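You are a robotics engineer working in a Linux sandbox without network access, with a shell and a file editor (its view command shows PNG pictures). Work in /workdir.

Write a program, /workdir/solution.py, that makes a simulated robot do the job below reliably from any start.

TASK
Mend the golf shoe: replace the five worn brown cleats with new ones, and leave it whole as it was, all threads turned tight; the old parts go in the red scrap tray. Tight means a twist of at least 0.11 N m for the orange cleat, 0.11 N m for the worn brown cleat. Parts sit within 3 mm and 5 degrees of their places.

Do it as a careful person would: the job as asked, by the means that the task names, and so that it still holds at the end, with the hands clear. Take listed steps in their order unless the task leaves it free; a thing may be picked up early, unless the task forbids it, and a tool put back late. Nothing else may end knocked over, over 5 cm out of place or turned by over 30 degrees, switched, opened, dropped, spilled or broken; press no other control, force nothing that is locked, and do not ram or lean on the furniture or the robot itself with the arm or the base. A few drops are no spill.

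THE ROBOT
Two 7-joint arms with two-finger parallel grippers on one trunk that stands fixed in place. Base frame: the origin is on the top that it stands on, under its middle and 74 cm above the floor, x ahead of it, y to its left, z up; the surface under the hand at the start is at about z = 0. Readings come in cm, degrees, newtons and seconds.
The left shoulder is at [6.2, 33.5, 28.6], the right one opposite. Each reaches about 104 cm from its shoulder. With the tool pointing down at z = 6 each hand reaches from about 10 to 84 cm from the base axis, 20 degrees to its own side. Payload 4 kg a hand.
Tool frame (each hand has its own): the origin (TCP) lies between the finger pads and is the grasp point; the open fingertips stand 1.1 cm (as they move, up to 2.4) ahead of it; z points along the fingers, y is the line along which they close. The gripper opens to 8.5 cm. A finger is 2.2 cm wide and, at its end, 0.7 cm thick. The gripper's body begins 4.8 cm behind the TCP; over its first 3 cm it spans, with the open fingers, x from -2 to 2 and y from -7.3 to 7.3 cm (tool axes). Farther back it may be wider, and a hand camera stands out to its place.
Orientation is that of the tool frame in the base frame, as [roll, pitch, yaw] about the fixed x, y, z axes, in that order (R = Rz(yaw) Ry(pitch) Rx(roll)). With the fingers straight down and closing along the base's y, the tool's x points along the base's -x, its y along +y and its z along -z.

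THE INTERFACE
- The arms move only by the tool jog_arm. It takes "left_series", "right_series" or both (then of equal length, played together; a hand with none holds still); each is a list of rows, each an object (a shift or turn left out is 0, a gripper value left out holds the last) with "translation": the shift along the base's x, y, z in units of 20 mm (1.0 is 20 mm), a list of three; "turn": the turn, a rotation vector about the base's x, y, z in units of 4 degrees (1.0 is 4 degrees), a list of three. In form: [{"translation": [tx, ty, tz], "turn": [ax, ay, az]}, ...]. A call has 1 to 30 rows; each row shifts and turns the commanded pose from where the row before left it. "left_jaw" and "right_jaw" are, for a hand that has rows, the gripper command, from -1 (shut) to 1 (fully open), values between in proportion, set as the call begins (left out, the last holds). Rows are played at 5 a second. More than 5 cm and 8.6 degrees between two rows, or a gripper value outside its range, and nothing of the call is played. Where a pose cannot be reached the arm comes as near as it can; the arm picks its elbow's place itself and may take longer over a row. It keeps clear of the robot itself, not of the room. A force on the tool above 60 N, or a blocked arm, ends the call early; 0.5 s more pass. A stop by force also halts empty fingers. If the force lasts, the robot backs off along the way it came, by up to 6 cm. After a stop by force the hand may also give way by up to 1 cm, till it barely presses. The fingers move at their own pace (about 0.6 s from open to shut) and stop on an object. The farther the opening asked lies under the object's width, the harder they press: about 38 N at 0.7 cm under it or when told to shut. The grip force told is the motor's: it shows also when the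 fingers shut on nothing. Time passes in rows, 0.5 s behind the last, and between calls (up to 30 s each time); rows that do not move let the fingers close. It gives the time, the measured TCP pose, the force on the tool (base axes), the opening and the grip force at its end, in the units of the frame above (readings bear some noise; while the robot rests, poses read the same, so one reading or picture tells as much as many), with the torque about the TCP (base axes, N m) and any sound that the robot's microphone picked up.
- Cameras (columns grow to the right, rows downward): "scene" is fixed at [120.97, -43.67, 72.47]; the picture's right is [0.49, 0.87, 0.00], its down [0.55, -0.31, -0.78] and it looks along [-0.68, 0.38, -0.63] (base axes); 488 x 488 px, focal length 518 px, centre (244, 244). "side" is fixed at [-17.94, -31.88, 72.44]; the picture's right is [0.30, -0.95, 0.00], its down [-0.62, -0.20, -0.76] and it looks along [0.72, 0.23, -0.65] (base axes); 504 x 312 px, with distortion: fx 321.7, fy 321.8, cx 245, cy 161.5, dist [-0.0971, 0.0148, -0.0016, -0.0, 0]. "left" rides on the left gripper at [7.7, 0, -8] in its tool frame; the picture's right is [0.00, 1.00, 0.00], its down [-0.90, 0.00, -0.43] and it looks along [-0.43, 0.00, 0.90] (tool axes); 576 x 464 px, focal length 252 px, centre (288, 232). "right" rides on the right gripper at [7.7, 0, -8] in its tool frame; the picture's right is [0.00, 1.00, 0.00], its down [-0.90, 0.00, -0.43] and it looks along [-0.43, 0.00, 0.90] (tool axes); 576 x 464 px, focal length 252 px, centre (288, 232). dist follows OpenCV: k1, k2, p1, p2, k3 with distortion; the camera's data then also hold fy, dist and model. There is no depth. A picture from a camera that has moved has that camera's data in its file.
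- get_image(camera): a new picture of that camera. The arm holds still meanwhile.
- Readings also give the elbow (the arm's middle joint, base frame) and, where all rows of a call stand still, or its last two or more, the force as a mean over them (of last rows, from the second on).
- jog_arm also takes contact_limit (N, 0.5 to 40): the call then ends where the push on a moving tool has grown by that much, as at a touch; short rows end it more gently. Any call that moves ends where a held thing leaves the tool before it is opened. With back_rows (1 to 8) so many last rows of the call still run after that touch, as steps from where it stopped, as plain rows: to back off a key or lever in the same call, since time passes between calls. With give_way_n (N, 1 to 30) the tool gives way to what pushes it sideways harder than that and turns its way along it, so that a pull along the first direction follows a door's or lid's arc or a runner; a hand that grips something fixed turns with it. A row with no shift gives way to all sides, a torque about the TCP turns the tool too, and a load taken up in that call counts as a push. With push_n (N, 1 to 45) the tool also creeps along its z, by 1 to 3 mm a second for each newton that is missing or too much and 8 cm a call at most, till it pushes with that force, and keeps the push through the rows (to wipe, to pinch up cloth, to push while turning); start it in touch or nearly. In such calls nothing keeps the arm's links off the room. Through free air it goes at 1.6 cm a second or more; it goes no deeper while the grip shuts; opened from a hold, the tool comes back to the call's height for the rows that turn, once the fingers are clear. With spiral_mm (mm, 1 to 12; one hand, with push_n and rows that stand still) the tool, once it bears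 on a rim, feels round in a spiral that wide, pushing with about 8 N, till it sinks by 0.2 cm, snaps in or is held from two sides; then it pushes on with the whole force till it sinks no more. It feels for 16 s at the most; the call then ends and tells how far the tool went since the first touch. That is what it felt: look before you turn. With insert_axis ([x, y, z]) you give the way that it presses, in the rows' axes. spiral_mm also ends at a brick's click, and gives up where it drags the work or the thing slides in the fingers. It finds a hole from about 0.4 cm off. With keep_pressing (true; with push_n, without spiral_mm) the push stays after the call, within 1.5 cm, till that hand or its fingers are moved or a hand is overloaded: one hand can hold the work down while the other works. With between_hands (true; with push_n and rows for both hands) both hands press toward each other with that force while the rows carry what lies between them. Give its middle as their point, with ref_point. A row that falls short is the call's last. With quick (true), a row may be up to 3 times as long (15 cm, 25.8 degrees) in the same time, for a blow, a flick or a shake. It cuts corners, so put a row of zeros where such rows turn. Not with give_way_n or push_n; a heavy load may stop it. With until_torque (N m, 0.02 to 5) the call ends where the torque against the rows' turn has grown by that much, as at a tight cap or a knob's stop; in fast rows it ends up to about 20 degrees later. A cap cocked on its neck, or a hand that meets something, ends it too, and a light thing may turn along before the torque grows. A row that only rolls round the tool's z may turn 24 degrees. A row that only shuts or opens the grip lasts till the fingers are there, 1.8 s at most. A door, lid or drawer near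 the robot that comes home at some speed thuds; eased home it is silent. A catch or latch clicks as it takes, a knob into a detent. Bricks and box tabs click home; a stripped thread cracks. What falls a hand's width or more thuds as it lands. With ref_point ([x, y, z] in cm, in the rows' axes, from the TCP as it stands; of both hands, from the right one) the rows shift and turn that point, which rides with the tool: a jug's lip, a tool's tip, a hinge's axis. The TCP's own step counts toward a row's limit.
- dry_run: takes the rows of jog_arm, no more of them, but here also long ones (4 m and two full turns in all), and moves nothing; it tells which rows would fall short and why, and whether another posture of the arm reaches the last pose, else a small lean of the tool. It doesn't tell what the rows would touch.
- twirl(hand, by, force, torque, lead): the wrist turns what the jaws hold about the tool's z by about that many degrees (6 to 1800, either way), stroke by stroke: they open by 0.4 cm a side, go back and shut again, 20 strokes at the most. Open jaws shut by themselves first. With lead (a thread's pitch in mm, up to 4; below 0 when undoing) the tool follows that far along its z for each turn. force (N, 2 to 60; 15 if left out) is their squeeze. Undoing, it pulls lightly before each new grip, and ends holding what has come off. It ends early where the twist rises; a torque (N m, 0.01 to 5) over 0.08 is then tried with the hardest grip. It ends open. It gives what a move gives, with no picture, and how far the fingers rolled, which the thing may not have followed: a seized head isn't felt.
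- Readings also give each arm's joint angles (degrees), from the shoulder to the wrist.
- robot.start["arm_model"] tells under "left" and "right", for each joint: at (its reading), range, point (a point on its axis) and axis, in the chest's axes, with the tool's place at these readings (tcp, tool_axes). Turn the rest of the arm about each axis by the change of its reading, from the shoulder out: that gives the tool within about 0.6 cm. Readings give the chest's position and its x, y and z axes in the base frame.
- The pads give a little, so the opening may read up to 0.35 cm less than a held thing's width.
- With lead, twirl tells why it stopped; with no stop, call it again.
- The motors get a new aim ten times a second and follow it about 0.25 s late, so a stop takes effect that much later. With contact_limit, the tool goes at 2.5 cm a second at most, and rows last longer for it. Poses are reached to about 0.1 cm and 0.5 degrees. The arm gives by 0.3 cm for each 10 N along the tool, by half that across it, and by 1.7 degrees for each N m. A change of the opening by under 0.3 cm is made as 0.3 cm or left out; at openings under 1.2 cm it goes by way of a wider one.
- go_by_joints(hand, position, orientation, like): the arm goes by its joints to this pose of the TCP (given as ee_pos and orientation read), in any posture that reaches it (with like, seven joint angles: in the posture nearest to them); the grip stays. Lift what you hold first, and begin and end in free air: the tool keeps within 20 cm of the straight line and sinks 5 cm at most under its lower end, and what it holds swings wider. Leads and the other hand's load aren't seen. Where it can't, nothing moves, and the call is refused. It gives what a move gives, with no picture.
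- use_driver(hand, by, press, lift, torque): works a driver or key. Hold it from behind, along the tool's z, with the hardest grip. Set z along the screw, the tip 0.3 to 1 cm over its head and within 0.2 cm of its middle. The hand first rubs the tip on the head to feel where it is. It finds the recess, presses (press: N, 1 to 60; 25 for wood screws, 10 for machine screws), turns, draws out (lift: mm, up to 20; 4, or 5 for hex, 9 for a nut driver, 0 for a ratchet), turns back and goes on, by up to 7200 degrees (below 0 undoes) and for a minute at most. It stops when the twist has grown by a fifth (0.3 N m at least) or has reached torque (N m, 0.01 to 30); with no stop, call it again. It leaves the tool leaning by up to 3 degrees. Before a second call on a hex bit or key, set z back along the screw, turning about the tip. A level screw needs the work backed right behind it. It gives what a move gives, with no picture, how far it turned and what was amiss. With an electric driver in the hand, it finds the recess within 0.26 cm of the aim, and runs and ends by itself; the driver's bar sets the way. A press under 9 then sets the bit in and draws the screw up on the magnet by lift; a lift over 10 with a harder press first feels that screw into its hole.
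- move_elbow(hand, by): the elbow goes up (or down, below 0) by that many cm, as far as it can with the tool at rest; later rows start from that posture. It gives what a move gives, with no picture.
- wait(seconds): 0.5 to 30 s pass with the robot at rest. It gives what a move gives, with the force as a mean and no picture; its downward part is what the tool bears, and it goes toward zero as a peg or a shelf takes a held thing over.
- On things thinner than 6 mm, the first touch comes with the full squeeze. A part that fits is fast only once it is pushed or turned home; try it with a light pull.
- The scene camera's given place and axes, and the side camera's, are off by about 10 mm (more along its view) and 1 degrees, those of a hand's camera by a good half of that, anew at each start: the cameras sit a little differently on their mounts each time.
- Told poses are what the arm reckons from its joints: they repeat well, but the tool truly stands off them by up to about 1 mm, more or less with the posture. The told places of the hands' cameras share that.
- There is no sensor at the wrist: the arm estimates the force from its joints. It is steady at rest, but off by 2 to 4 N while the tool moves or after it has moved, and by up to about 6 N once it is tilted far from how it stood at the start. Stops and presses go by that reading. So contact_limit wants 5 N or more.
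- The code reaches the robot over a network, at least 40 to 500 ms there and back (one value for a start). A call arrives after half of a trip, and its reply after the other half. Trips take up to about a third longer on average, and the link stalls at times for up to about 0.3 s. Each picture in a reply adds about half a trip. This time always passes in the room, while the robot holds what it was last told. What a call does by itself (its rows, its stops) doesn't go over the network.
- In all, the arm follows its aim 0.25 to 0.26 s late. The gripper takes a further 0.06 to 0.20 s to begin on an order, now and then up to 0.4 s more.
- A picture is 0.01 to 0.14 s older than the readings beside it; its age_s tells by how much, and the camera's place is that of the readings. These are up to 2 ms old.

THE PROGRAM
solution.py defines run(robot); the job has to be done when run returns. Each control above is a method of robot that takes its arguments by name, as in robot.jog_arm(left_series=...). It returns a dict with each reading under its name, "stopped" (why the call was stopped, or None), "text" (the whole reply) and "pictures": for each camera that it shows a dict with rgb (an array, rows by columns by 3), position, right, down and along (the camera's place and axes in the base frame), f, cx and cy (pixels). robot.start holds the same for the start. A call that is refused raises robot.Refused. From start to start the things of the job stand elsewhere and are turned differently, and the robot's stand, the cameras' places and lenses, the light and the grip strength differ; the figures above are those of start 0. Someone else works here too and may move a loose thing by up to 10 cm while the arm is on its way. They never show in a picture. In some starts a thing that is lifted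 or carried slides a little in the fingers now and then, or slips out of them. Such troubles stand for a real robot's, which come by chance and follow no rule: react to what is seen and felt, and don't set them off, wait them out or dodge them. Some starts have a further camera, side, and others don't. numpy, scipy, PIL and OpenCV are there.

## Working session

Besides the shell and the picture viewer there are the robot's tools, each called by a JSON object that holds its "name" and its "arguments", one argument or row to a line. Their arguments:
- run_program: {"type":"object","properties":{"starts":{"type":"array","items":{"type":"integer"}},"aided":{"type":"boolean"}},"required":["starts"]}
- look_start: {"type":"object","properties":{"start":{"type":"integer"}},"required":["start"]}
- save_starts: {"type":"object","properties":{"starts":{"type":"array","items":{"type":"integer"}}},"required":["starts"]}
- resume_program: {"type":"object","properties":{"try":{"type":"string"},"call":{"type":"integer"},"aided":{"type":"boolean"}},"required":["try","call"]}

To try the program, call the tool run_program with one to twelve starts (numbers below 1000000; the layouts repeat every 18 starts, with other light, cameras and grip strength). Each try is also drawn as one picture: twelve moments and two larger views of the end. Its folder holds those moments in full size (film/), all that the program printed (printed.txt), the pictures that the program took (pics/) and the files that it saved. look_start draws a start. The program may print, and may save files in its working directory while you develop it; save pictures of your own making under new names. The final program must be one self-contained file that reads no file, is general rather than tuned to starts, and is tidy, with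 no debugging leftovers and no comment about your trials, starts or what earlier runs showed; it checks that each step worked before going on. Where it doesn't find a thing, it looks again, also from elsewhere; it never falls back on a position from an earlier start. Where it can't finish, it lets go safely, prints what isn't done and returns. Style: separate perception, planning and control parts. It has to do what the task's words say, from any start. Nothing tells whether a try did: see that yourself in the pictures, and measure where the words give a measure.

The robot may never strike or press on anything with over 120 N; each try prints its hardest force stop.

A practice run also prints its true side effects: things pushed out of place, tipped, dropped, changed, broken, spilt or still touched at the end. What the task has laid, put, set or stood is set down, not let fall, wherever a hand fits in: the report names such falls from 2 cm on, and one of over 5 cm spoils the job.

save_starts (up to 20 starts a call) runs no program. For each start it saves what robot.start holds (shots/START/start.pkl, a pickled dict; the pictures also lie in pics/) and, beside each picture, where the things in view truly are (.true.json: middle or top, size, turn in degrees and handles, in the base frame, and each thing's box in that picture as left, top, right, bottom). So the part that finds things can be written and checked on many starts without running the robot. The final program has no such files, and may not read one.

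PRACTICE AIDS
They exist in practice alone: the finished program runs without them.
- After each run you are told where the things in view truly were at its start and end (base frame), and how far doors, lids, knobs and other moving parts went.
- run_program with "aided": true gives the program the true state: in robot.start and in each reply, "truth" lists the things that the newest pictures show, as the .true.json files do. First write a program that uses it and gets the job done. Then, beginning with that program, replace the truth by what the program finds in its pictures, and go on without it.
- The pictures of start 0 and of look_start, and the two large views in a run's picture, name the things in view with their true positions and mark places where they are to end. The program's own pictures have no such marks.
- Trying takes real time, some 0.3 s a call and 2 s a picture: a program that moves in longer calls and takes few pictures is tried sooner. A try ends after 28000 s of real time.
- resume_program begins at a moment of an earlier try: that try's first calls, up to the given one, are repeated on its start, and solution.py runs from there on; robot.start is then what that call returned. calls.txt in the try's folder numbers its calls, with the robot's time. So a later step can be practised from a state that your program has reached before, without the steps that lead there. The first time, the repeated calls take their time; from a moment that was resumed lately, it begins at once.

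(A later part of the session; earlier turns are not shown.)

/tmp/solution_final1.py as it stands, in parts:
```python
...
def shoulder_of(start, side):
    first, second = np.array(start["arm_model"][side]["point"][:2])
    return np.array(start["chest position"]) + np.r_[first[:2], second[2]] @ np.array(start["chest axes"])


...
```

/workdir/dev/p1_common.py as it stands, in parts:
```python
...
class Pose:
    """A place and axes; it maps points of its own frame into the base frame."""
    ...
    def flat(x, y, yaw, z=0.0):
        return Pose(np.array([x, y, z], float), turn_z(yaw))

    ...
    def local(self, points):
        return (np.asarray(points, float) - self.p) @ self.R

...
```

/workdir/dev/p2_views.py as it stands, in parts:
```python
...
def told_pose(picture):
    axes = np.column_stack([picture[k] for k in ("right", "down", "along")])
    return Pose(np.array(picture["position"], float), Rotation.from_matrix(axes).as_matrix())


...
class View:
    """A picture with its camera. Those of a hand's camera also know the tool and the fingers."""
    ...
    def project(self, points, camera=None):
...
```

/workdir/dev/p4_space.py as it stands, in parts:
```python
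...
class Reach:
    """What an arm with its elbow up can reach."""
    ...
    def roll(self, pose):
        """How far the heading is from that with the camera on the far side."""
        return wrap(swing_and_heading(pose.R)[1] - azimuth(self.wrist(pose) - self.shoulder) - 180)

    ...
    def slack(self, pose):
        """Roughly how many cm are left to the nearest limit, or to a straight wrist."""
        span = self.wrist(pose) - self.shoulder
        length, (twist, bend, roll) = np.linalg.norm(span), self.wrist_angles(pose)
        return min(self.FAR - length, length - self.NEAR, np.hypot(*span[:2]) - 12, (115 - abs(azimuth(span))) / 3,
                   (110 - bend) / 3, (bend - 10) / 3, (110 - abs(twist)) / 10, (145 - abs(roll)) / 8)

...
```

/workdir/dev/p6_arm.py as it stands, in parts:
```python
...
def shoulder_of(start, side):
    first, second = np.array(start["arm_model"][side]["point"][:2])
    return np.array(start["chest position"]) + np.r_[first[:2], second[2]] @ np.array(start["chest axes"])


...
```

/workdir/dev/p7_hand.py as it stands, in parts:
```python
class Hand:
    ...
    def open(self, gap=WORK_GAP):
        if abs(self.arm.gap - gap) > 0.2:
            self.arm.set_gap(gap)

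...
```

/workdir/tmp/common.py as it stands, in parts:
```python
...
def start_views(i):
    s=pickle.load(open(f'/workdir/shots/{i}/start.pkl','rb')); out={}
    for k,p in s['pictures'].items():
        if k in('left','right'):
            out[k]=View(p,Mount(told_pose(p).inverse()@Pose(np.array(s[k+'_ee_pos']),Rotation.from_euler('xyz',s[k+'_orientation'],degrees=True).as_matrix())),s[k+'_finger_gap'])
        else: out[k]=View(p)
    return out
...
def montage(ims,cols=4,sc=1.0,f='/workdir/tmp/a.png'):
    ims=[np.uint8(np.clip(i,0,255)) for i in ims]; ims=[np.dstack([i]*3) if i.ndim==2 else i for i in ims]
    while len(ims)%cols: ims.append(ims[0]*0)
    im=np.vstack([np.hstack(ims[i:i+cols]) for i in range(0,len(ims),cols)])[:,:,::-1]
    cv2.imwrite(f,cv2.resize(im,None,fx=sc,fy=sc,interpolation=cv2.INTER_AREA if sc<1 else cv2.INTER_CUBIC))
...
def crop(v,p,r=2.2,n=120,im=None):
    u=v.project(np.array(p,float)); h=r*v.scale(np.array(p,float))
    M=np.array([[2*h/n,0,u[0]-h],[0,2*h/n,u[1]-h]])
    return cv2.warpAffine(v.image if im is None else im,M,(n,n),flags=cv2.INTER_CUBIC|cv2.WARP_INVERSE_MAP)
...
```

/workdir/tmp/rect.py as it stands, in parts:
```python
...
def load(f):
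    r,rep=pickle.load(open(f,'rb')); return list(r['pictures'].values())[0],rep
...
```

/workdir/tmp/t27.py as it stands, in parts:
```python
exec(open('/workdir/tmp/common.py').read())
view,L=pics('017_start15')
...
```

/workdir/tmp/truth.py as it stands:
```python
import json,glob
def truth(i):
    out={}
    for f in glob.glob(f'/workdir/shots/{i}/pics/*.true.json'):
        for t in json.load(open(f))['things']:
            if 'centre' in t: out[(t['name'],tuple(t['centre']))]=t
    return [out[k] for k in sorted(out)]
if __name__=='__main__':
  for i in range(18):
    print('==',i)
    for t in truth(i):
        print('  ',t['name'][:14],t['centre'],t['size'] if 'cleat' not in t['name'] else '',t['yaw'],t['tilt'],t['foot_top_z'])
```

{"name": "run_program", "arguments": {
  "starts": [1008,1009,1011,1012,1013,1014,1016,1018,1020,1021,1023,1025]
}}

```text
start 1008: the program ran to its end; ended at 1216 s after 691 calls; force stops 0; side effects: none; picture: runs/018_start1008/film.png
truly, at the start (base frame, cm): orange cleat middle [86.0, -0.7, 1.1], turned 110.0 degrees; orange cleat middle [65.2, 9.1, 0.7], turned 150.0 degrees; orange cleat middle [52.0, -6.6, 12.7], turned 0.0 degrees; orange cleat middle [93.2, -4.5, 0.7], turned -134.0 degrees; orange cleat middle [65.2, -12.3, 0.7], turned 153.0 degrees; orange cleat middle [62.7, 3.4, 0.7], turned 147.0 degrees; orange cleat middle [62.4, -3.5, 12.7], turned 0.0 degrees; worn brown cleat middle [38.8, -5.7, 12.7], turned 0.0 degrees; worn brown cleat middle [38.8, -1.3, 12.7], turned 0.0 degrees; worn brown cleat middle [52.0, -0.4, 12.7], turned 0.0 degrees; worn brown cleat middle [57.5, -6.7, 12.7], turned 0.0 degrees; worn brown cleat middle [57.5, -0.3, 12.7], turned 0.0 degrees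; red scrap tray top [20.0, -3.5, 0.4], turned 0.0 degrees; leaflet middle [57.1, 28.9, 13.3], turned 1.0 degrees
truly, at the end (base frame, cm): orange cleat middle [57.5, -6.7, 12.7], turned -21.0 degrees; orange cleat middle [38.8, -1.3, 12.7], turned -50.0 degrees; orange cleat middle [52.0, -6.6, 12.7], turned 0.0 degrees; orange cleat middle [57.5, -0.3, 12.7], turned 64.0 degrees; orange cleat middle [52.0, -0.4, 12.7], turned 56.0 degrees; orange cleat middle [38.8, -5.7, 12.7], turned 51.0 degrees; orange cleat middle [62.4, -3.5, 12.7], turned 0.0 degrees; worn brown cleat middle [24.5, -1.1, 1.1], turned -172.0 degrees; worn brown cleat middle [17.1, -7.8, 1.1], turned -176.0 degrees; worn brown cleat middle [20.2, -1.1, 1.1], turned -167.0 degrees; worn brown cleat middle [24.4, -5.8, 1.1], turned 16.0 degrees; worn brown cleat middle [16.2, -6.3, 1.5], turned 10.0 degrees; red scrap tray top [20.0, -3.5, 0.4], turned 0.0 degrees
Setback: the cleat has slipped out of the fingers
Setback: the cleat has slipped out of the fingers
Done: all cleats are new and tight, the worn ones are in the tray.

start 1009: the program ran to its end; ended at 1874 s after 854 calls; force stops 0; side effects: none; picture: runs/018_start1009/film.png
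truly, at the start (base frame, cm): orange cleat middle [23.2, 8.9, 0.7], turned 125.0 degrees; orange cleat middle [23.2, 16.1, 0.7], turned 123.0 degrees; orange cleat middle [48.0, 6.6, 12.7], turned -180.0 degrees; orange cleat middle [32.0, -4.4, 0.7], turned -122.0 degrees; orange cleat middle [50.3, -8.0, 0.7], turned -50.0 degrees; orange cleat middle [32.5, 3.8, 0.7], turned 1.0 degrees; orange cleat middle [37.6, 3.5, 12.7], turned -180.0 degrees; worn brown cleat middle [61.2, 5.7, 12.7], turned -180.0 degrees; worn brown cleat middle [61.2, 1.3, 12.7], turned -180.0 degrees; worn brown cleat middle [48.0, 0.4, 12.7], turned -180.0 degrees; worn brown cleat middle [42.5, 6.7, 12.7], turned -180.0 degrees; worn brown cleat middle [42.5, 0.3, 12.7], turned -180.0 degrees; red scrap tray top [80.0, 3.5, 0.4], turned -180.0 degrees; leaflet middle [59.7, -22.4, 13.3], turned 180.0 degrees; white cleat holder middle [19.0, 2.1, 0.9], turned 179.0 degrees
truly, at the end (base frame, cm): orange cleat middle [48.0, 0.4, 12.7], turned -16.0 degrees; orange cleat middle [42.5, 0.3, 12.7], turned 110.0 degrees; orange cleat middle [48.0, 6.6, 12.7], turned -180.0 degrees; orange cleat middle [42.5, 6.7, 12.7], turned 99.0 degrees; orange cleat middle [61.2, 5.7, 12.7], turned 138.0 degrees; orange cleat middle [61.2, 1.3, 12.7], turned -74.0 degrees; orange cleat middle [37.6, 3.5, 12.7], turned -180.0 degrees; worn brown cleat middle [83.1, 3.1, 1.1], turned 34.0 degrees; worn brown cleat middle [77.8, 4.7, 1.1], turned -14.0 degrees; worn brown cleat middle [65.3, 1.1, 0.7], turned 56.0 degrees; worn brown cleat middle [75.7, 1.0, 1.1], turned 47.0 degrees; worn brown cleat middle [79.8, 0.8, 1.1], turned 58.0 degrees; red scrap tray top [79.9, 3.2, 0.4], turned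 -180.0 degrees
truly, parts that move: putt return power switch turns from 0 (shut) to 50 (open) degrees: -0 at the start, -0 to -0 on the way, -0 at the end; putt counter reset key slides from 0 (shut) to 3 (open) mm: -0 at the start, -0 to -0 on the way, -0 at the end
Setback: the cleat could not be made out where it was seen
Setback: the cleat has slipped out of the fingers
Setback: there is no room to take the cleat
Setback: there is no room to take the cleat
Setback: there is no room to take the cleat
Setback: there is no room to take the cleat
Setback: the cleat has moved
Setback: the cleat could not be made out where it was seen
Setback: the cleat could not be made out where it was seen
Setback: the cleat could not be made out where it was seen
Setback: the cleat has slipped out of the fingers
Setback: the cleat has slipped out of the fingers
Not done - worn cleats not seen in the tray: 1

start 1011: the program ran to its end; ended at 1017 s after 503 calls; force stops 0; side effects: none; picture: runs/018_start1011/film.png
truly, at the start (base frame, cm): orange cleat middle [93.9, 3.6, 0.7], turned -166.0 degrees; orange cleat middle [53.8, 8.4, 0.7], turned -70.0 degrees; orange cleat middle [57.0, -6.6, 12.7], turned 0.0 degrees; orange cleat middle [81.7, -16.3, 0.7], turned 82.0 degrees; orange cleat middle [60.3, 5.9, 0.7], turned -10.0 degrees; orange cleat middle [96.9, -8.8, 0.7], turned 179.0 degrees; orange cleat middle [67.4, -3.5, 12.7], turned 0.0 degrees; worn brown cleat middle [43.8, -5.7, 12.7], turned 0.0 degrees; worn brown cleat middle [43.8, -1.3, 12.7], turned 0.0 degrees; worn brown cleat middle [57.0, -0.4, 12.7], turned 0.0 degrees; worn brown cleat middle [62.5, -6.7, 12.7], turned 0.0 degrees; worn brown cleat middle [62.5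, -0.3, 12.7], turned 0.0 degrees; red scrap tray top [25.0, -3.5, 0.4], turned 0.0 degrees; leaflet middle [48.6, 25.2, 13.3], turned -2.0 degrees; red scrap tray middle [25.0, -3.5, 1.5], turned 0.0 degrees
truly, at the end (base frame, cm): orange cleat middle [62.5, -6.7, 12.7], turned -15.0 degrees; orange cleat middle [43.8, -5.7, 12.7], turned 2.0 degrees; orange cleat middle [57.0, -6.6, 12.7], turned 0.0 degrees; orange cleat middle [57.0, -0.4, 12.7], turned -114.0 degrees; orange cleat middle [43.8, -1.3, 12.7], turned 70.0 degrees; orange cleat middle [62.5, -0.3, 12.7], turned 15.0 degrees; orange cleat middle [67.4, -3.5, 12.7], turned 0.0 degrees; worn brown cleat middle [29.5, -5.6, 1.1], turned -167.0 degrees; worn brown cleat middle [21.0, -1.2, 1.1], turned 5.0 degrees; worn brown cleat middle [27.1, -1.0, 1.1], turned -106.0 degrees; worn brown cleat middle [25.1, -5.6, 1.1], turned -165.0 degrees; worn brown cleat middle [20.9, -5.6, 1.1], turned -165.0 degrees; red scrap tray top [25.0, -3.5, 0.4], turned 0.0 degrees
Done: all cleats are new and tight, the worn ones are in the tray.

start 1012: the program ran to its end; ended at 17 s after 68 calls; force stops 0; side effects: none; picture: runs/018_start1012/film.png
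truly, at the start (base frame, cm): orange cleat middle [54.8, 5.2, 0.7], turned -171.0 degrees; orange cleat middle [75.8, -11.5, 0.7], turned -3.0 degrees; orange cleat middle [47.0, -6.6, 12.7], turned 0.0 degrees; orange cleat middle [60.7, -17.7, 2.0], turned -124.0 degrees; orange cleat middle [47.4, 5.4, 0.7], turned 143.0 degrees; orange cleat middle [85.7, -2.6, 0.7], turned -153.0 degrees; orange cleat middle [57.4, -3.5, 12.7], turned 0.0 degrees; worn brown cleat middle [33.8, -5.7, 12.7], turned 0.0 degrees; worn brown cleat middle [33.8, -1.3, 12.7], turned 0.0 degrees; worn brown cleat middle [47.0, -0.4, 12.7], turned 0.0 degrees; worn brown cleat middle [52.5, -6.7, 12.7], turned 0.0 degrees; worn brown cleat middle [52.5, -0.3, 12.7], turned 0.0 degrees; red scrap tray top [15.0, -3.5, 0.4], turned 0.0 degrees; leaflet middle [35.0, 22.9, 13.3], turned 7.0 degrees; white cleat holder middle [65.4, -13.7, 0.9], turned 14.0 degrees
truly, at the end (base frame, cm): orange cleat middle [54.8, 5.2, 0.7], turned -171.0 degrees; orange cleat middle [75.8, -11.5, 0.7], turned -3.0 degrees; orange cleat middle [47.0, -6.6, 12.7], turned 0.0 degrees; orange cleat middle [60.7, -17.7, 2.0], turned -124.0 degrees; orange cleat middle [47.4, 5.4, 0.7], turned 143.0 degrees; orange cleat middle [85.7, -2.6, 0.7], turned -153.0 degrees; orange cleat middle [57.4, -3.5, 12.7], turned 0.0 degrees; worn brown cleat middle [33.8, -5.7, 12.7], turned 0.0 degrees; worn brown cleat middle [33.8, -1.3, 12.7], turned 0.0 degrees; worn brown cleat middle [47.0, -0.4, 12.7], turned 0.0 degrees; worn brown cleat middle [52.5, -6.7, 12.7], turned 0.0 degrees; worn brown cleat middle [52.5, -0.3, 12.7], turned 0.0 degrees; red scrap tray top [15.0, -3.5, 0.4], turned 0.0 degrees
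Stopping: error("OpenCV(4.12.0) :-1: error: (-5:Bad argument) in function 'matchTemplate'\n> Overload resolution failed:\n>  - image is not a numpy array, neither a scalar\n>  - Expected Ptr<cv::UMat> for argument 'image'\n")
Not done - the whole repair

start 1013: the program ran to its end; ended at 1195 s after 555 calls; force stops 0; side effects: none; picture: runs/018_start1013/film.png
truly, at the start (base frame, cm): orange cleat middle [86.6, -15.8, 0.7], turned 13.0 degrees; orange cleat middle [79.5, 9.2, 0.7], turned -174.0 degrees; orange cleat middle [52.0, -6.6, 12.7], turned 0.0 degrees; orange cleat middle [65.4, 7.5, 0.7], turned 176.0 degrees; orange cleat middle [55.7, 4.1, 0.7], turned 178.0 degrees; orange cleat middle [66.5, -10.0, 0.7], turned -91.0 degrees; orange cleat middle [62.4, -3.5, 12.7], turned 0.0 degrees; worn brown cleat middle [38.8, -5.7, 12.7], turned 0.0 degrees; worn brown cleat middle [38.8, -1.3, 12.7], turned 0.0 degrees; worn brown cleat middle [52.0, -0.4, 12.7], turned 0.0 degrees; worn brown cleat middle [57.5, -6.7, 12.7], turned 0.0 degrees; worn brown cleat middle [57.5, -0.3, 12.7], turned 0.0 degrees; red scrap tray top [20.0, -3.5, 0.4], turned 0.0 degrees; leaflet middle [47.4, 25.5, 13.3], turned -11.0 degrees
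truly, at the end (base frame, cm): orange cleat middle [57.5, -0.3, 12.7], turned -179.0 degrees; orange cleat middle [57.5, -6.7, 12.7], turned -5.0 degrees; orange cleat middle [52.0, -6.6, 12.7], turned 0.0 degrees; orange cleat middle [38.8, -1.3, 12.7], turned -15.0 degrees; orange cleat middle [38.8, -5.7, 12.7], turned 101.0 degrees; orange cleat middle [52.0, -0.4, 12.7], turned -149.0 degrees; orange cleat middle [62.4, -3.5, 12.7], turned 0.0 degrees; worn brown cleat middle [24.3, -3.3, 1.1], turned -145.0 degrees; worn brown cleat middle [20.0, -0.9, 1.1], turned -119.0 degrees; worn brown cleat middle [15.7, -1.1, 1.1], turned 14.0 degrees; worn brown cleat middle [15.9, -5.7, 1.1], turned -164.0 degrees; worn brown cleat middle [20.2, -5.7, 1.1], turned -166.0 degrees; red scrap tray top [20.0, -3.5, 0.4], turned 0.0 degrees
Done: all cleats are new and tight, the worn ones are in the tray.

start 1014: the program ran to its end; ended at 1214 s after 571 calls; force stops 0; side effects: none; picture: runs/018_start1014/film.png
truly, at the start (base frame, cm): orange cleat middle [42.6, -13.0, 0.7], turned -96.0 degrees; orange cleat middle [79.7, -16.0, 0.7], turned -100.0 degrees; orange cleat middle [52.0, -6.6, 12.7], turned 0.0 degrees; orange cleat middle [75.4, -14.7, 0.7], turned -115.0 degrees; orange cleat middle [88.7, -1.9, 0.7], turned -78.0 degrees; orange cleat middle [82.3, 8.5, 0.7], turned -113.0 degrees; orange cleat middle [62.4, -3.5, 12.7], turned 0.0 degrees; worn brown cleat middle [38.8, -5.7, 12.7], turned 0.0 degrees; worn brown cleat middle [38.8, -1.3, 12.7], turned 0.0 degrees; worn brown cleat middle [52.0, -0.4, 12.7], turned 0.0 degrees; worn brown cleat middle [57.5, -6.7, 12.7], turned 0.0 degrees; worn brown cleat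 middle [57.5, -0.3, 12.7], turned 0.0 degrees; red scrap tray top [20.0, -3.5, 0.4], turned 0.0 degrees; leaflet middle [41.0, 19.1, 13.3], turned -1.0 degrees; red scrap tray middle [20.0, -3.5, 1.5], turned 0.0 degrees
truly, at the end (base frame, cm): orange cleat middle [38.8, -5.7, 12.7], turned -170.0 degrees; orange cleat middle [52.0, -0.4, 12.7], turned 111.0 degrees; orange cleat middle [52.0, -6.6, 12.7], turned 0.0 degrees; orange cleat middle [38.8, -1.3, 12.7], turned -40.0 degrees; orange cleat middle [57.5, -0.3, 12.7], turned 120.0 degrees; orange cleat middle [57.5, -6.7, 12.7], turned 58.0 degrees; orange cleat middle [62.4, -3.5, 12.7], turned 0.0 degrees; worn brown cleat middle [24.5, -3.3, 1.1], turned -144.0 degrees; worn brown cleat middle [15.8, -1.1, 1.1], turned 2.0 degrees; worn brown cleat middle [20.0, -1.0, 1.1], turned 14.0 degrees; worn brown cleat middle [16.0, -5.9, 1.1], turned -164.0 degrees; worn brown cleat middle [20.3, -5.8, 1.1], turned -166.0 degrees; red scrap tray top [20.0, -3.5, 0.4], turned 0.0 degrees
Done: all cleats are new and tight, the worn ones are in the tray.

start 1016: the program ran to its end; ended at 1085 s after 574 calls; force stops 0; side effects: none; picture: runs/018_start1016/film.png
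truly, at the start (base frame, cm): orange cleat middle [88.3, 3.8, 0.7], turned 28.0 degrees; orange cleat middle [73.3, -11.2, 0.7], turned 166.0 degrees; orange cleat middle [52.0, -6.6, 12.7], turned 0.0 degrees; orange cleat middle [62.4, 2.8, 0.7], turned 46.0 degrees; orange cleat middle [62.3, -15.4, 0.7], turned 62.0 degrees; orange cleat middle [51.5, -11.0, 0.7], turned 108.0 degrees; orange cleat middle [62.4, -3.5, 12.7], turned 0.0 degrees; worn brown cleat middle [38.8, -5.7, 12.7], turned 0.0 degrees; worn brown cleat middle [38.8, -1.3, 12.7], turned 0.0 degrees; worn brown cleat middle [52.0, -0.4, 12.7], turned 0.0 degrees; worn brown cleat middle [57.5, -6.7, 12.7], turned 0.0 degrees; worn brown cleat middle [57.5, -0.3, 12.7], turned 0.0 degrees; red scrap tray top [20.0, -3.5, 0.4], turned 0.0 degrees; leaflet middle [41.1, 27.0, 13.3], turned -8.0 degrees; red scrap tray middle [20.0, -3.5, 1.5], turned 0.0 degrees
truly, at the end (base frame, cm): orange cleat middle [57.5, -0.3, 12.7], turned -148.0 degrees; orange cleat middle [57.5, -6.7, 12.7], turned 88.0 degrees; orange cleat middle [52.0, -6.6, 12.7], turned 0.0 degrees; orange cleat middle [38.8, -1.3, 12.7], turned 47.0 degrees; orange cleat middle [52.0, -0.4, 12.7], turned -64.0 degrees; orange cleat middle [38.8, -5.7, 12.7], turned 41.0 degrees; orange cleat middle [62.4, -3.5, 12.7], turned 0.0 degrees; worn brown cleat middle [23.9, -1.1, 1.1], turned -173.0 degrees; worn brown cleat middle [15.5, -1.0, 1.1], turned -179.0 degrees; worn brown cleat middle [19.7, -1.0, 1.1], turned -167.0 degrees; worn brown cleat middle [24.2, -5.9, 1.1], turned 16.0 degrees; worn brown cleat middle [15.8, -5.9, 1.1], turned 14.0 degrees; red scrap tray top [20.0, -3.5, 0.4], turned 0.0 degrees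; leaflet middle [41.1, 27.0, 13.3], turned -8.0 degrees
Done: all cleats are new and tight, the worn ones are in the tray.

start 1018: the program ran to its end; ended at 1086 s after 541 calls; force stops 0; side effects: none; picture: runs/018_start1018/film.png
truly, at the start (base frame, cm): orange cleat middle [40.1, -42.5, 0.7], turned 134.0 degrees; orange cleat middle [26.5, -41.8, 0.7], turned 97.0 degrees; orange cleat middle [28.4, -27.0, 12.7], turned -90.0 degrees; orange cleat middle [21.0, -48.7, 0.7], turned 22.0 degrees; orange cleat middle [25.7, -18.0, 0.7], turned 108.0 degrees; orange cleat middle [19.7, -58.1, 0.7], turned 41.0 degrees; orange cleat middle [31.5, -37.4, 12.7], turned -90.0 degrees; worn brown cleat middle [29.3, -13.8, 12.7], turned -90.0 degrees; worn brown cleat middle [33.7, -13.8, 12.7], turned -90.0 degrees; worn brown cleat middle [34.6, -27.0, 12.7], turned -90.0 degrees; worn brown cleat middle [28.3, -32.5, 12.7], turned -90.0 degrees; worn brown cleat middle [34.7, -32.5, 12.7], turned -90.0 degrees; red scrap tray top [31.5, 5.0, 0.4], turned -90.0 degrees; leaflet middle [58.0, -23.9, 13.3], turned -101.0 degrees; white cleat holder middle [31.5, -53.0, 0.9], turned -90.0 degrees; red scrap tray middle [31.5, 5.0, 1.5], turned -90.0 degrees
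truly, at the end (base frame, cm): orange cleat middle [34.6, -27.0, 12.7], turned 28.0 degrees; orange cleat middle [33.7, -13.8, 12.7], turned 34.0 degrees; orange cleat middle [28.4, -27.0, 12.7], turned -90.0 degrees; orange cleat middle [28.3, -32.5, 12.7], turned -161.0 degrees; orange cleat middle [29.3, -13.8, 12.7], turned -171.0 degrees; orange cleat middle [34.7, -32.5, 12.7], turned -24.0 degrees; orange cleat middle [31.5, -37.4, 12.7], turned -90.0 degrees; worn brown cleat middle [31.5, 0.7, 1.1], turned -173.0 degrees; worn brown cleat middle [33.9, 9.1, 1.1], turned -166.0 degrees; worn brown cleat middle [29.2, 6.9, 1.1], turned 94.0 degrees; worn brown cleat middle [33.8, 4.9, 1.1], turned -136.0 degrees; worn brown cleat middle [29.1, 2.7, 1.1], turned 105.0 degrees; red scrap tray top [31.5, 5.0, 0.4], turned -90.0 degrees; white cleat holder middle [31.5, -53.0, 0.9], turned -90.0 degrees
Setback: the cleat has slipped out of the fingers
Done: all cleats are new and tight, the worn ones are in the tray.

start 1020: the program ran to its end; ended at 971 s after 510 calls; force stops 0; side effects: none; picture: runs/018_start1020/film.png
truly, at the start (base frame, cm): orange cleat middle [67.3, -12.2, 0.7], turned -175.0 degrees; orange cleat middle [76.9, 8.1, 0.7], turned 84.0 degrees; orange cleat middle [57.0, -6.6, 12.7], turned 0.0 degrees; orange cleat middle [63.8, 6.7, 0.7], turned -75.0 degrees; orange cleat middle [96.2, -1.7, 0.7], turned 93.0 degrees; orange cleat middle [74.4, -13.6, 0.7], turned 44.0 degrees; orange cleat middle [67.4, -3.5, 12.7], turned 0.0 degrees; worn brown cleat middle [43.8, -5.7, 12.7], turned 0.0 degrees; worn brown cleat middle [43.8, -1.3, 12.7], turned 0.0 degrees; worn brown cleat middle [57.0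, -0.4, 12.7], turned 0.0 degrees; worn brown cleat middle [62.5, -6.7, 12.7], turned 0.0 degrees; worn brown cleat middle [62.5, -0.3, 12.7], turned 0.0 degrees; red scrap tray top [25.0, -3.5, 0.4], turned 0.0 degrees; leaflet middle [52.8, 26.1, 13.3], turned 12.0 degrees; red scrap tray middle [25.0, -3.5, 1.5], turned 0.0 degrees
truly, at the end (base frame, cm): orange cleat middle [43.8, -1.3, 12.7], turned 143.0 degrees; orange cleat middle [62.5, -0.3, 12.7], turned -86.0 degrees; orange cleat middle [57.0, -6.6, 12.7], turned 0.0 degrees; orange cleat middle [43.8, -5.7, 12.7], turned -28.0 degrees; orange cleat middle [62.5, -6.7, 12.7], turned -89.0 degrees; orange cleat middle [57.0, -0.4, 12.7], turned -107.0 degrees; orange cleat middle [67.4, -3.5, 12.7], turned 0.0 degrees; worn brown cleat middle [28.9, -5.8, 1.1], turned -165.0 degrees; worn brown cleat middle [20.7, -1.2, 1.1], turned 8.0 degrees; worn brown cleat middle [28.8, -1.1, 1.1], turned -165.0 degrees; worn brown cleat middle [24.6, -1.1, 1.1], turned -165.0 degrees; worn brown cleat middle [20.8, -6.0, 1.1], turned 15.0 degrees; red scrap tray top [25.0, -3.5, 0.4], turned 0.0 degrees
Done: all cleats are new and tight, the worn ones are in the tray.

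start 1021: the program ran to its end; ended at 1167 s after 592 calls; force stops 0; side effects: none; picture: runs/018_start1021/film.png
truly, at the start (base frame, cm): orange cleat middle [51.0, 5.4, 0.7], turned -127.0 degrees; orange cleat middle [62.1, 6.7, 0.7], turned -26.0 degrees; orange cleat middle [57.0, -6.6, 12.7], turned 0.0 degrees; orange cleat middle [81.0, -13.4, 0.7], turned 98.0 degrees; orange cleat middle [90.3, 7.0, 0.7], turned -168.0 degrees; orange cleat middle [74.4, 6.8, 0.7], turned 92.0 degrees; orange cleat middle [67.4, -3.5, 12.7], turned 0.0 degrees; worn brown cleat middle [43.8, -5.7, 12.7], turned 0.0 degrees; worn brown cleat middle [43.8, -1.3, 12.7], turned 0.0 degrees; worn brown cleat middle [57.0, -0.4, 12.7], turned 0.0 degrees; worn brown cleat middle [62.5, -6.7, 12.7], turned 0.0 degrees; worn brown cleat middle [62.5, -0.3, 12.7], turned 0.0 degrees; red scrap tray top [25.0, -3.5, 0.4], turned 0.0 degrees; leaflet middle [42.7, 24.4, 13.3], turned -1.0 degrees; red scrap tray middle [25.0, -3.5, 1.5], turned 0.0 degrees
truly, at the end (base frame, cm): orange cleat middle [43.8, -5.7, 12.7], turned -55.0 degrees; orange cleat middle [43.8, -1.3, 12.7], turned -142.0 degrees; orange cleat middle [57.0, -6.6, 12.7], turned 0.0 degrees; orange cleat middle [62.5, -6.7, 12.7], turned -62.0 degrees; orange cleat middle [62.5, -0.3, 12.7], turned 28.0 degrees; orange cleat middle [57.0, -0.4, 12.7], turned -55.0 degrees; orange cleat middle [67.4, -3.5, 12.7], turned 0.0 degrees; worn brown cleat middle [29.2, -5.9, 1.1], turned -167.0 degrees; worn brown cleat middle [20.8, -1.2, 1.1], turned 8.0 degrees; worn brown cleat middle [27.0, -1.1, 1.1], turned -106.0 degrees; worn brown cleat middle [25.1, -5.8, 1.1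], turned -164.0 degrees; worn brown cleat middle [20.9, -5.8, 1.1], turned -165.0 degrees; red scrap tray top [25.0, -3.5, 0.4], turned 0.0 degrees
Done: all cleats are new and tight, the worn ones are in the tray.

start 1023: the program ran to its end; ended at 976 s after 530 calls; force stops 0; side effects: none; picture: runs/018_start1023/film.png
truly, at the start (base frame, cm): orange cleat middle [63.7, -13.7, 0.7], turned 28.0 degrees; orange cleat middle [86.9, 8.1, 0.7], turned 57.0 degrees; orange cleat middle [57.0, -6.6, 12.7], turned 0.0 degrees; orange cleat middle [60.3, 4.9, 0.7], turned -76.0 degrees; orange cleat middle [73.4, -12.0, 0.7], turned 102.0 degrees; orange cleat middle [66.5, 7.4, 0.7], turned -76.0 degrees; orange cleat middle [67.4, -3.5, 12.7], turned 0.0 degrees; worn brown cleat middle [43.8, -5.7, 12.7], turned 0.0 degrees; worn brown cleat middle [43.8, -1.3, 12.7], turned 0.0 degrees; worn brown cleat middle [57.0, -0.4, 12.7], turned 0.0 degrees; worn brown cleat middle [62.5, -6.7, 12.7], turned 0.0 degrees; worn brown cleat middle [62.5, -0.3, 12.7], turned 0.0 degrees; red scrap tray top [25.0, -3.5, 0.4], turned 0.0 degrees; red scrap tray middle [25.0, -3.5, 1.5], turned 0.0 degrees; leaflet middle [55.6, 29.8, 13.3], turned 0.0 degrees
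truly, at the end (base frame, cm): orange cleat middle [43.8, -1.3, 12.7], turned -53.0 degrees; orange cleat middle [62.5, -0.3, 12.7], turned -119.0 degrees; orange cleat middle [57.0, -6.6, 12.7], turned 0.0 degrees; orange cleat middle [43.8, -5.7, 12.7], turned -18.0 degrees; orange cleat middle [62.5, -6.7, 12.7], turned -153.0 degrees; orange cleat middle [57.0, -0.4, 12.7], turned 153.0 degrees; orange cleat middle [67.4, -3.5, 12.7], turned 0.0 degrees; worn brown cleat middle [29.0, -1.1, 1.1], turned -168.0 degrees; worn brown cleat middle [20.2, -1.4, 1.1], turned -174.0 degrees; worn brown cleat middle [27.2, -5.8, 1.1], turned -45.0 degrees; worn brown cleat middle [24.9, -1.1, 1.1], turned -164.0 degrees; worn brown cleat middle [21.0, -5.6, 1.1], turned 16.0 degrees; red scrap tray top [25.0, -3.5, 0.4], turned 0.0 degrees
Done: all cleats are new and tight, the worn ones are in the tray.

start 1025: the program ran to its end; ended at 1068 s after 565 calls; force stops 0; side effects: none; picture: runs/018_start1025/film.png
truly, at the start (base frame, cm): orange cleat middle [33.4, -1.6, 0.7], turned -51.0 degrees; orange cleat middle [7.8, 4.6, 0.7], turned -109.0 degrees; orange cleat middle [48.0, 6.6, 12.7], turned -180.0 degrees; orange cleat middle [44.8, 13.1, 0.7], turned 160.0 degrees; orange cleat middle [12.8, -3.5, 0.7], turned 99.0 degrees; orange cleat middle [43.3, -3.7, 0.7], turned -88.0 degrees; orange cleat middle [37.6, 3.5, 12.7], turned -180.0 degrees; worn brown cleat middle [61.2, 5.7, 12.7], turned -180.0 degrees; worn brown cleat middle [61.2, 1.3, 12.7], turned -180.0 degrees; worn brown cleat middle [48.0, 0.4, 12.7], turned -180.0 degrees; worn brown cleat middle [42.5, 6.7, 12.7], turned -180.0 degrees; worn brown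 cleat middle [42.5, 0.3, 12.7], turned -180.0 degrees; red scrap tray top [80.0, 3.5, 0.4], turned -180.0 degrees; leaflet middle [50.0, -28.2, 13.3], turned 174.0 degrees; white cleat holder middle [22.0, 3.5, 0.9], turned -180.0 degrees
truly, at the end (base frame, cm): orange cleat middle [48.0, 0.4, 12.7], turned -112.0 degrees; orange cleat middle [42.5, 0.3, 12.7], turned 17.0 degrees; orange cleat middle [48.0, 6.6, 12.7], turned -180.0 degrees; orange cleat middle [61.2, 5.7, 12.7], turned -153.0 degrees; orange cleat middle [42.5, 6.7, 12.7], turned -12.0 degrees; orange cleat middle [61.2, 1.3, 12.7], turned 150.0 degrees; orange cleat middle [37.6, 3.5, 12.7], turned -180.0 degrees; worn brown cleat middle [83.0, 3.5, 1.1], turned 33.0 degrees; worn brown cleat middle [75.9, 6.0, 1.1], turned 46.0 degrees; worn brown cleat middle [75.8, 1.2, 1.1], turned 52.0 degrees; worn brown cleat middle [80.0, 6.1, 1.1], turned 47.0 degrees; worn brown cleat middle [80.6, 0.8, 1.1], turned 54.0 degrees; red scrap tray top [80.3, 3.5, 0.4], turned -180.0 degrees
Done: all cleats are new and tight, the worn ones are in the tray.
```

```bash
cd /workdir && cmp solution.py /tmp/solution_final1.py; ls runs/018_start1012 runs/018_start1012/pics | head -30; cut -c1-200 runs/018_start1012/calls.txt | head -14; cut -c1-200 runs/018_start1012/calls.txt | tail -4
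```

```text
runs/018_start1012:
calls.txt
film
film.png
pics
printed.txt
solution.py

runs/018_start1012/pics:
000_left.json
000_left.png
000_right.json
000_right.png
000_scene.json
000_scene.png
000_side.json
000_side.png
066_right.json
066_right.png
067_right.json
067_right.png
1 0.4 s dry_run
2 4.1 s jog_arm
3 5.9 s jog_arm
4 6.1 s dry_run
5 6.2 s dry_run
6 6.2 s dry_run
7 6.3 s dry_run
8 6.4 s dry_run
9 6.5 s dry_run
10 6.6 s dry_run
11 6.7 s dry_run
12 6.8 s dry_run
13 6.9 s dry_run
14 7.0 s dry_run
65 12.8 s get_image
66 12.9 s dry_run
67 15.9 s jog_arm
68 16.7 s move_elbow
```

{"name": "save_starts", "arguments": {
  "starts": [1012]
}}

```text
shots/1012: start.pkl, pics/000_scene.true.json, pics/000_right.true.json, pics/000_left.true.json, pics/000_side.true.json
```

View /workdir/runs/018_start1012/film.png

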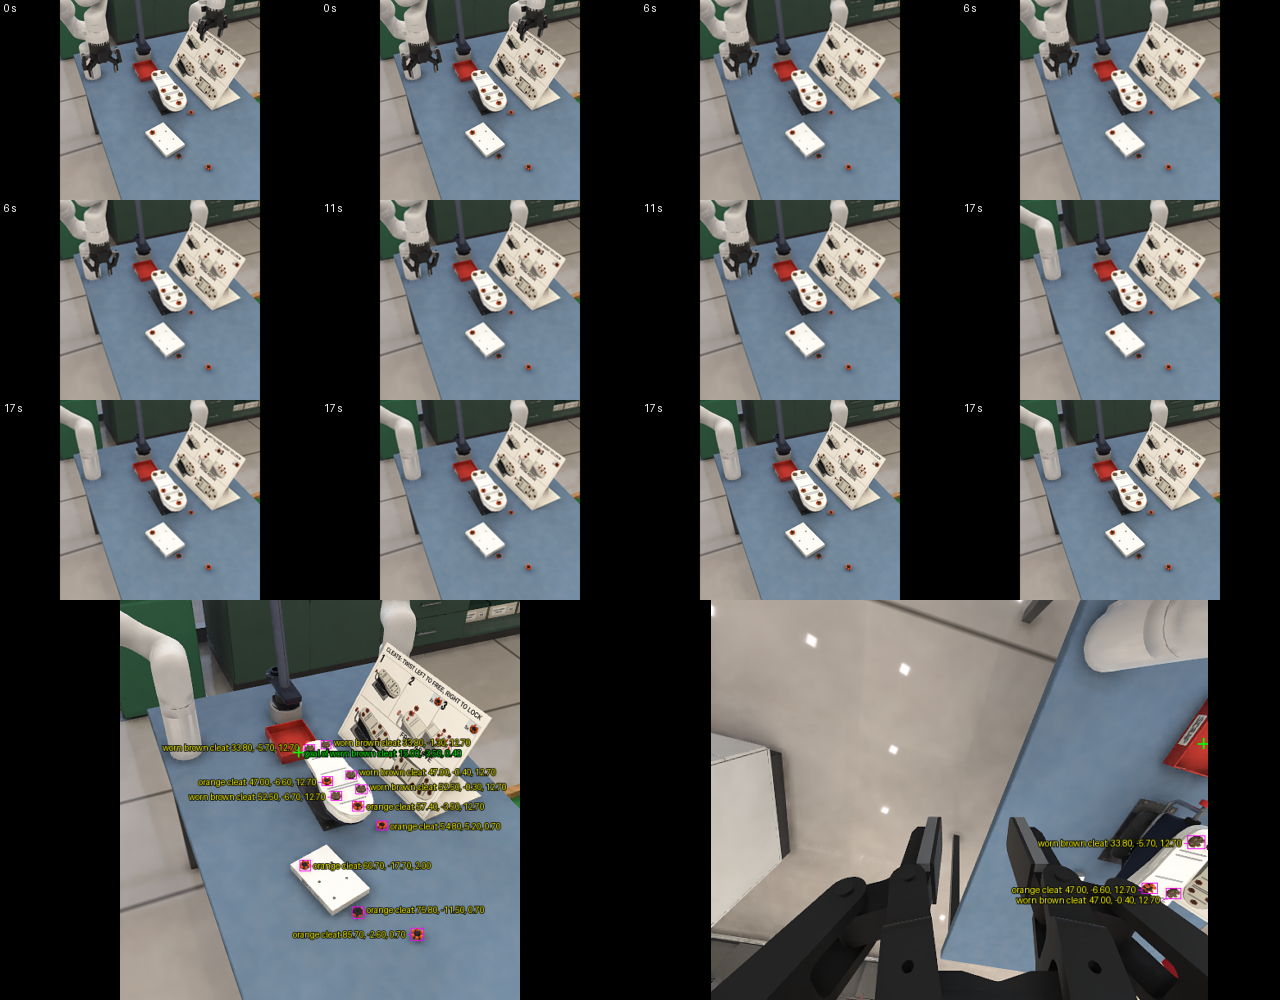

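View /workdir/runs/018_start1009/film.png

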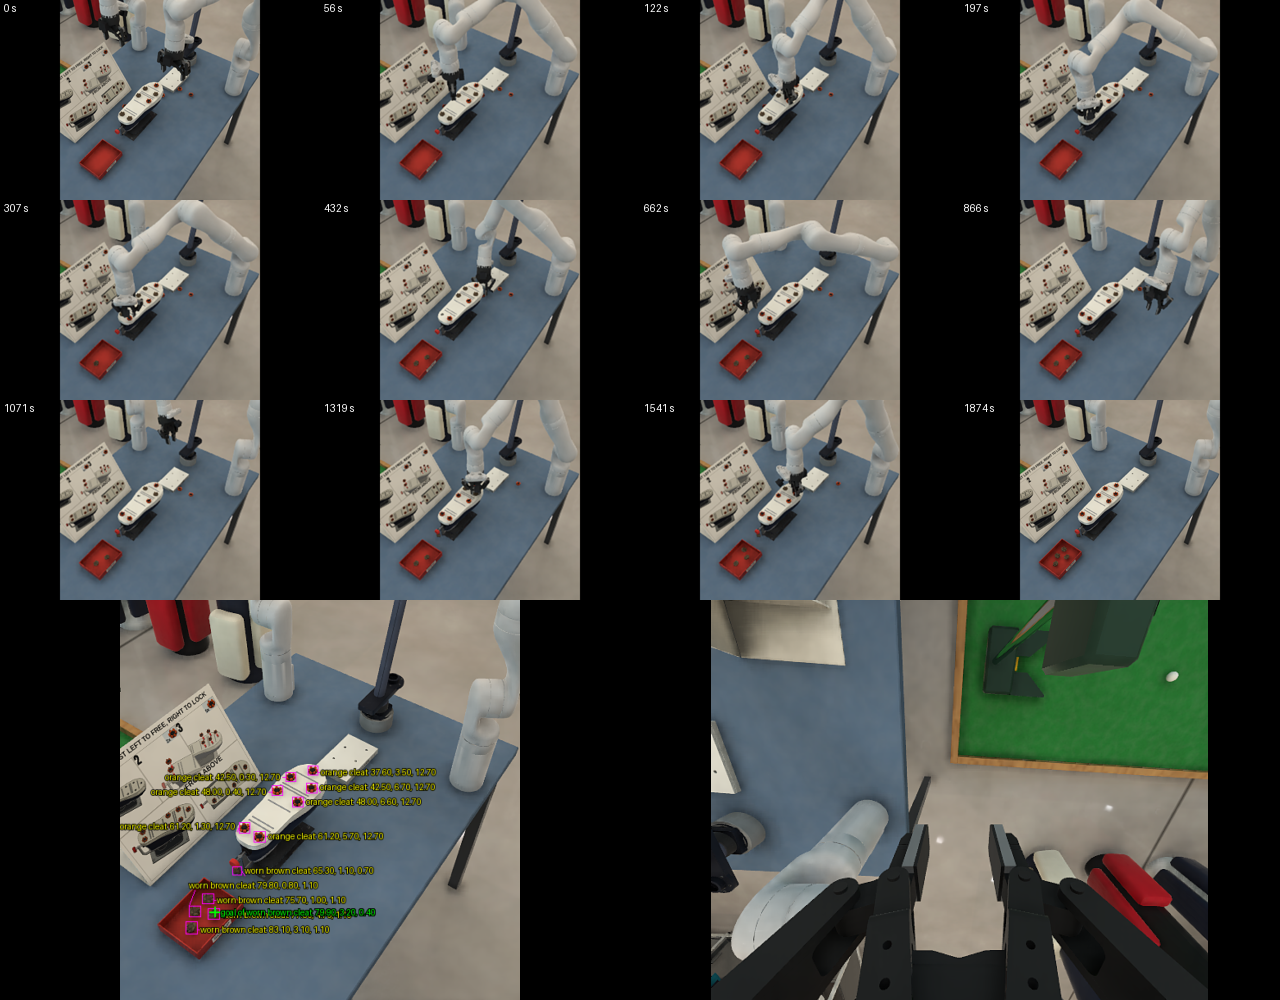

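```bash
cd /workdir && export OMP_NUM_THREADS=1 && cat > tmp/t28.py <<'E'
exec(open('/workdir/tmp/common.py').read())
for d in sorted(glob.glob('/workdir/shots/*'),key=lambda d:int(d.split('/')[-1])):
    s=pickle.load(open(d+'/start.pkl','rb')); o=d.split('/')[-1]
    for side in ('left','right'):
        R=Reach(shoulder_of(s,side)); P=Pose(np.array(s[side+'_ee_pos']),Rotation.from_euler('xyz',s[side+'_orientation'],degrees=True).as_matrix())
        o+=f" | {P.p.round(0)} {np.array(s[side+'_joint angles']).round(0)} roll {R.roll(P):.0f} sl {R.slack(P):.1f}"
    print(o.replace('. ',' ').replace('  ',' '))
s=pickle.load(open('/workdir/shots/1012/start.pkl','rb')); print(s['arm_model']['right']['range'], s['right_elbow'])
E
python tmp/t28.py
```

```text
0 | [37 9 35.] [ 24 12 -17 86  4 84 138.] roll -142 sl 0.4 | [ 41 -22 38.] [-37 24 -84 84 24 93 135.] roll 162 sl -2.1
1 | [46 28 33.] [-40 30 -75 85 29 87 145.] roll -173 sl -3.6 | [ 44 -14 35.] [ -3 20 -42 80 13 85 141.] roll 153 sl -1.1
2 | [43 15 34.] [ 4 17 -30 83  8 83 146.] roll -154 sl -1.2 | [ 43 -17 33.] [-12 18 -49 87 14 82 143.] roll 157 sl -1.5
3 | [36 10 36.] [ 20 10 -20 86  3 85 140.] roll -143 sl 0.2 | [ 49 -24 31.] [-25 29 -60 82 25 83 145.] roll 168 sl -2.9
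4 | [34 16 40.] [ 20  2 -11 88  0 90 149.] roll -149 sl -0.5 | [ 50 -34 24.] [ 41  31  65  94 -29  74 -150.] roll -179 sl -4.3
5 | [44 13 35.] [ 3 19 -34 79 10 85 143.] roll -153 sl -1.0 | [ 46 -28 31.] [-40 30 -74 88 30 84 144.] roll 173 sl -3.5
6 | [35 13 42.] [ 32  6 -2 80  0 94 145.] roll -145 sl -0.0 | [ 42 -18 36.] [-12 15 -45 84 11 85 147.] roll 158 sl -1.6
7 | [45 11 33.] [ 10 21 -28 80 10 82 142.] roll -151 sl -0.7 | [ 35 -14 39.] [ 13  5 -22 87  2 88 145.] roll 147 sl -0.2
8 | [34 15 39.] [ 10  4 -23 88  1 88 147.] roll -148 sl -0.4 | [ 46 -29 34.] [-42 27 -74 86 26 87 148.] roll 175 sl -3.7
9 | [36 11 40.] [ 18  9 -22 82  3 90 141.] roll -144 sl 0.1 | [ 47 -27 32.] [-35 27 -66 86 24 83 149.] roll 172 sl -3.4
10 | [54 -8 29.] [ 37 49 -11 34  9 97 136.] roll -139 sl 0.7 | [ 40 -53 38.] [ -4  11  35  83  -6  88 -141.] roll -149 sl -0.5
11 | [35 14 41.] [ 15  5 -20 82  2 93 145.] roll -147 sl -0.2 | [ 47 -27 31.] [-36 33 -76 86 32 86 140.] roll 171 sl -3.3
12 | [36 12 41.] [ 28  7 -8 79  1 94 144.] roll -145 sl 0.0 | [ 41 -22 36.] [-38 26 -86 87 26 91 133.] roll 162 sl -2.1
13 | [42 18 33.] [ -1 13 -30 88  7 80 151.] roll -158 sl -1.6 | [ 43 -16 32.] [ -9 18 -45 88 13 80 143.] roll 156 sl -1.4
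14 | [36 9 35.] [ 24 11 -17 87  3 82 139.] roll -142 sl 0.3 | [ 47 -27 32.] [-34 26 -64 86 24 82 149.] roll 172 sl -3.4
15 | [35 14 41.] [ 12  5 -23 82  2 93 145.] roll -147 sl -0.2 | [ 42 -18 36.] [-17 18 -54 83 14 86 143.] roll 158 sl -1.6
16 | [37 9 42.] [ 36 10 -2 74  0 95 142.] roll -142 sl 0.4 | [ 34 -16 40.] [ 14  3 -18 87  1 91 148.] roll 148 sl -0.4
17 | [34 15 42.] [ 12  4 -22 83  1 94 146.] roll -148 sl -0.4 | [ 35 -14 42.] [ 12  6 -25 81  3 94 144.] roll 146 sl -0.1
18 | [43 16 36.] [ 0 16 -33 82  9 85 147.] roll -155 sl -1.3 | [ 41 -21 35.] [-23 13 -52 89 10 83 151.] roll 161 sl -2.1
19 | [41 22 35.] [-12 10 -36 90  6 82 156.] roll -162 sl -2.1 | [ 44 -14 34.] [ -1 19 -39 82 12 83 142.] roll 154 sl -1.1
20 | [43 18 32.] [ 0 14 -29 89  7 78 150.] roll -157 sl -1.5 | [ 43 -17 36.] [-14 18 -53 81 15 87 142.] roll 157 sl -1.4
21 | [35 13 41.] [ 16  7 -21 81  2 92 143.] roll -145 sl -0.1 | [ 41 -22 36.] [-38 26 -86 87 26 91 133.] roll 162 sl -2.1
22 | [44 13 34.] [ 10 19 -26 79  8 84 145.] roll -152 sl -0.9 | [ 50 -34 34.] [ 30  20  45  80 -14  86 -165.] roll -179 sl -4.3
23 | [45 10 32.] [ 12 22 -27 79 10 82 141.] roll -150 sl -0.6 | [ 42 -18 35.] [-18 17 -54 85 14 84 144.] roll 158 sl -1.6
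24 | [37 9 35.] [ 23 12 -20 86  4 83 137.] roll -141 sl 0.4 | [ 32 -20 42.] [ 28 -3  1 89  0 94 153.] roll 153 sl -1.0
25 | [36 11 41.] [ 27  8 -11 78  2 94 142.] roll -144 sl 0.1 | [ 42 -18 32.] [-12 17 -46 88 13 80 144.] roll 157 sl -1.5
26 | [43 16 32.] [-10 20 -49 88 15 79 140.] roll -156 sl -1.3 | [ 46 -29 35.] [-42 30 -80 82 30 91 145.] roll 174 sl -3.6
27 | [44 14 35.] [ 6 17 -27 81  8 84 146.] roll -154 sl -1.1 | [ 34 -17 42.] [ 19  1 -11 85  0 94 150.] roll 150 sl -0.6
28 | [46 -5 41.] [ 43 36 -3 37  2 107 135.] roll -136 sl 1.1 | [ 38 -50 41.] [ -2  6  32  82  -3  93 -147.] roll -151 sl -0.8
29 | [36 10 38.] [ 19 10 -22 83  4 88 139.] roll -143 sl 0.3 | [ 43 -16 31.] [ -6 19 -42 88 13 78 142.] roll 155 sl -1.2
30 | [36 11 37.] [ 18  9 -21 86  3 85 141.] roll -144 sl 0.1 | [ 41 -21 37.] [-35 20 -74 86 19 88 141.] roll 162 sl -2.1
31 | [36 10 41.] [ 30  9 -8 78  1 93 142.] roll -143 sl 0.2 | [ 33 -17 42.] [ 20  1 -9 86  0 94 150.] roll 150 sl -0.6
32 | [35 14 41.] [ 15  5 -20 84  2 92 146.] roll -147 sl -0.3 | [ 32 -20 40.] [ 34 -3  7 93  0 90 153.] roll 153 sl -1.0
33 | [37 9 41.] [ 32 11 -7 75  1 94 141.] roll -142 sl 0.4 | [ 38 -25 39.] [124 -29 74 91 28 97 132.] roll 167 sl -2.7
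34 | [35 13 37.] [ 11  7 -27 88  3 86 142.] roll -145 sl -0.0 | [ 42 -19 37.] [-21 18 -58 83 15 87 144.] roll 158 sl -1.7
35 | [34 17 40.] [ 27  0 -3 89  0 90 150.] roll -150 sl -0.6 | [ 44 -13 32.] [ 2 21 -38 83 13 80 140.] roll 152 sl -0.9
1012 | [42 19 34.] [-24 20 -64 88 18 83 140.] roll -159 sl -1.7 | [ 50 -34 34.] [-41 32 -71 79 30 90 153.] roll -179 sl -4.3
[[-175.0, 175.0], [-126.0, 126.0], [-175.0, 175.0], [2.0, 145.0], [-175.0, 175.0], [-117.0, 117.0], [-175.0, 175.0]] [22.12, -48.2, 64.41]
```

```bash
cd /workdir && export OMP_NUM_THREADS=1 && cat > tmp/t29.py <<'E'
exec(open('/workdir/tmp/common.py').read())
def plain_views(run):
    out=[]
    for f in sorted(glob.glob(f'/workdir/runs/{run}/pics/*.json')):
        p=json.load(open(f)); 
        if 'position' not in p: continue
        p['rgb']=cv2.imread(f[:-5]+'.png')[:,:,::-1]; v=View(p); v.name=f.split('/')[-1][:-5]; out.append(v)
    return out
if __name__=='__main__':
    print(json.load(open(sorted(glob.glob('/workdir/runs/018_start1009/pics/*.json'))[9])))
    V=plain_views('018_start1009'); c=np.array([65.3,1.1,4]); shoe=Pose.flat(50,3.5,180)
    good=[]
    for v in V:
        u=v.project(c); d=np.linalg.norm(v.camera.p-c)
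        if 60<u[0]<516 and 60<u[1]<300 and d<32 and v.camera.local(c)[2]>0 and all(np.linalg.norm(v.camera.p-w.camera.p)>5 for w in good): good.append(v)
    print([(v.name,v.camera.p.round(0)) for v in good])
    ims=[]
    for v in good[:12]:
        im=crop(v,c,9,380); cv2.putText(im,v.name,(4,14),0,0.5,(255,255,0),1); ims.append(im)
    montage(ims,4,1)
E
python tmp/t29.py
```

```text
{'position': [50.28, 3.53, 42.42], 'right': [-0.9843, 0.1764, -0.0053], 'down': [0.174, 0.9747, 0.1398], 'along': [0.0298, 0.1367, -0.9902], 'f': 251.9, 'cx': 288.0, 'cy': 232.0, 'age_s': 0.038}
[('039_left', array([66.,  1., 30.])), ('166_left', array([66., 12., 23.])), ('187_left', array([68.,  4., 25.])), ('220_left', array([78.,  6., 18.])), ('315_left', array([78., -1., 28.])), ('325_left', array([72.,  1., 31.])), ('330_left', array([63., 15., 30.])), ('336_left', array([70., 17., 31.])), ('342_left', array([62., -4., 19.])), ('347_left', array([ 48., -14.,  18.])), ('351_left', array([ 51., -11.,  24.])), ('355_left', array([ 63., -10.,  27.])), ('384_right', array([ 68., -14.,  20.])), ('412_left', array([60., 11., 31.])), ('864_left', array([71., 25., 14.]))]
```

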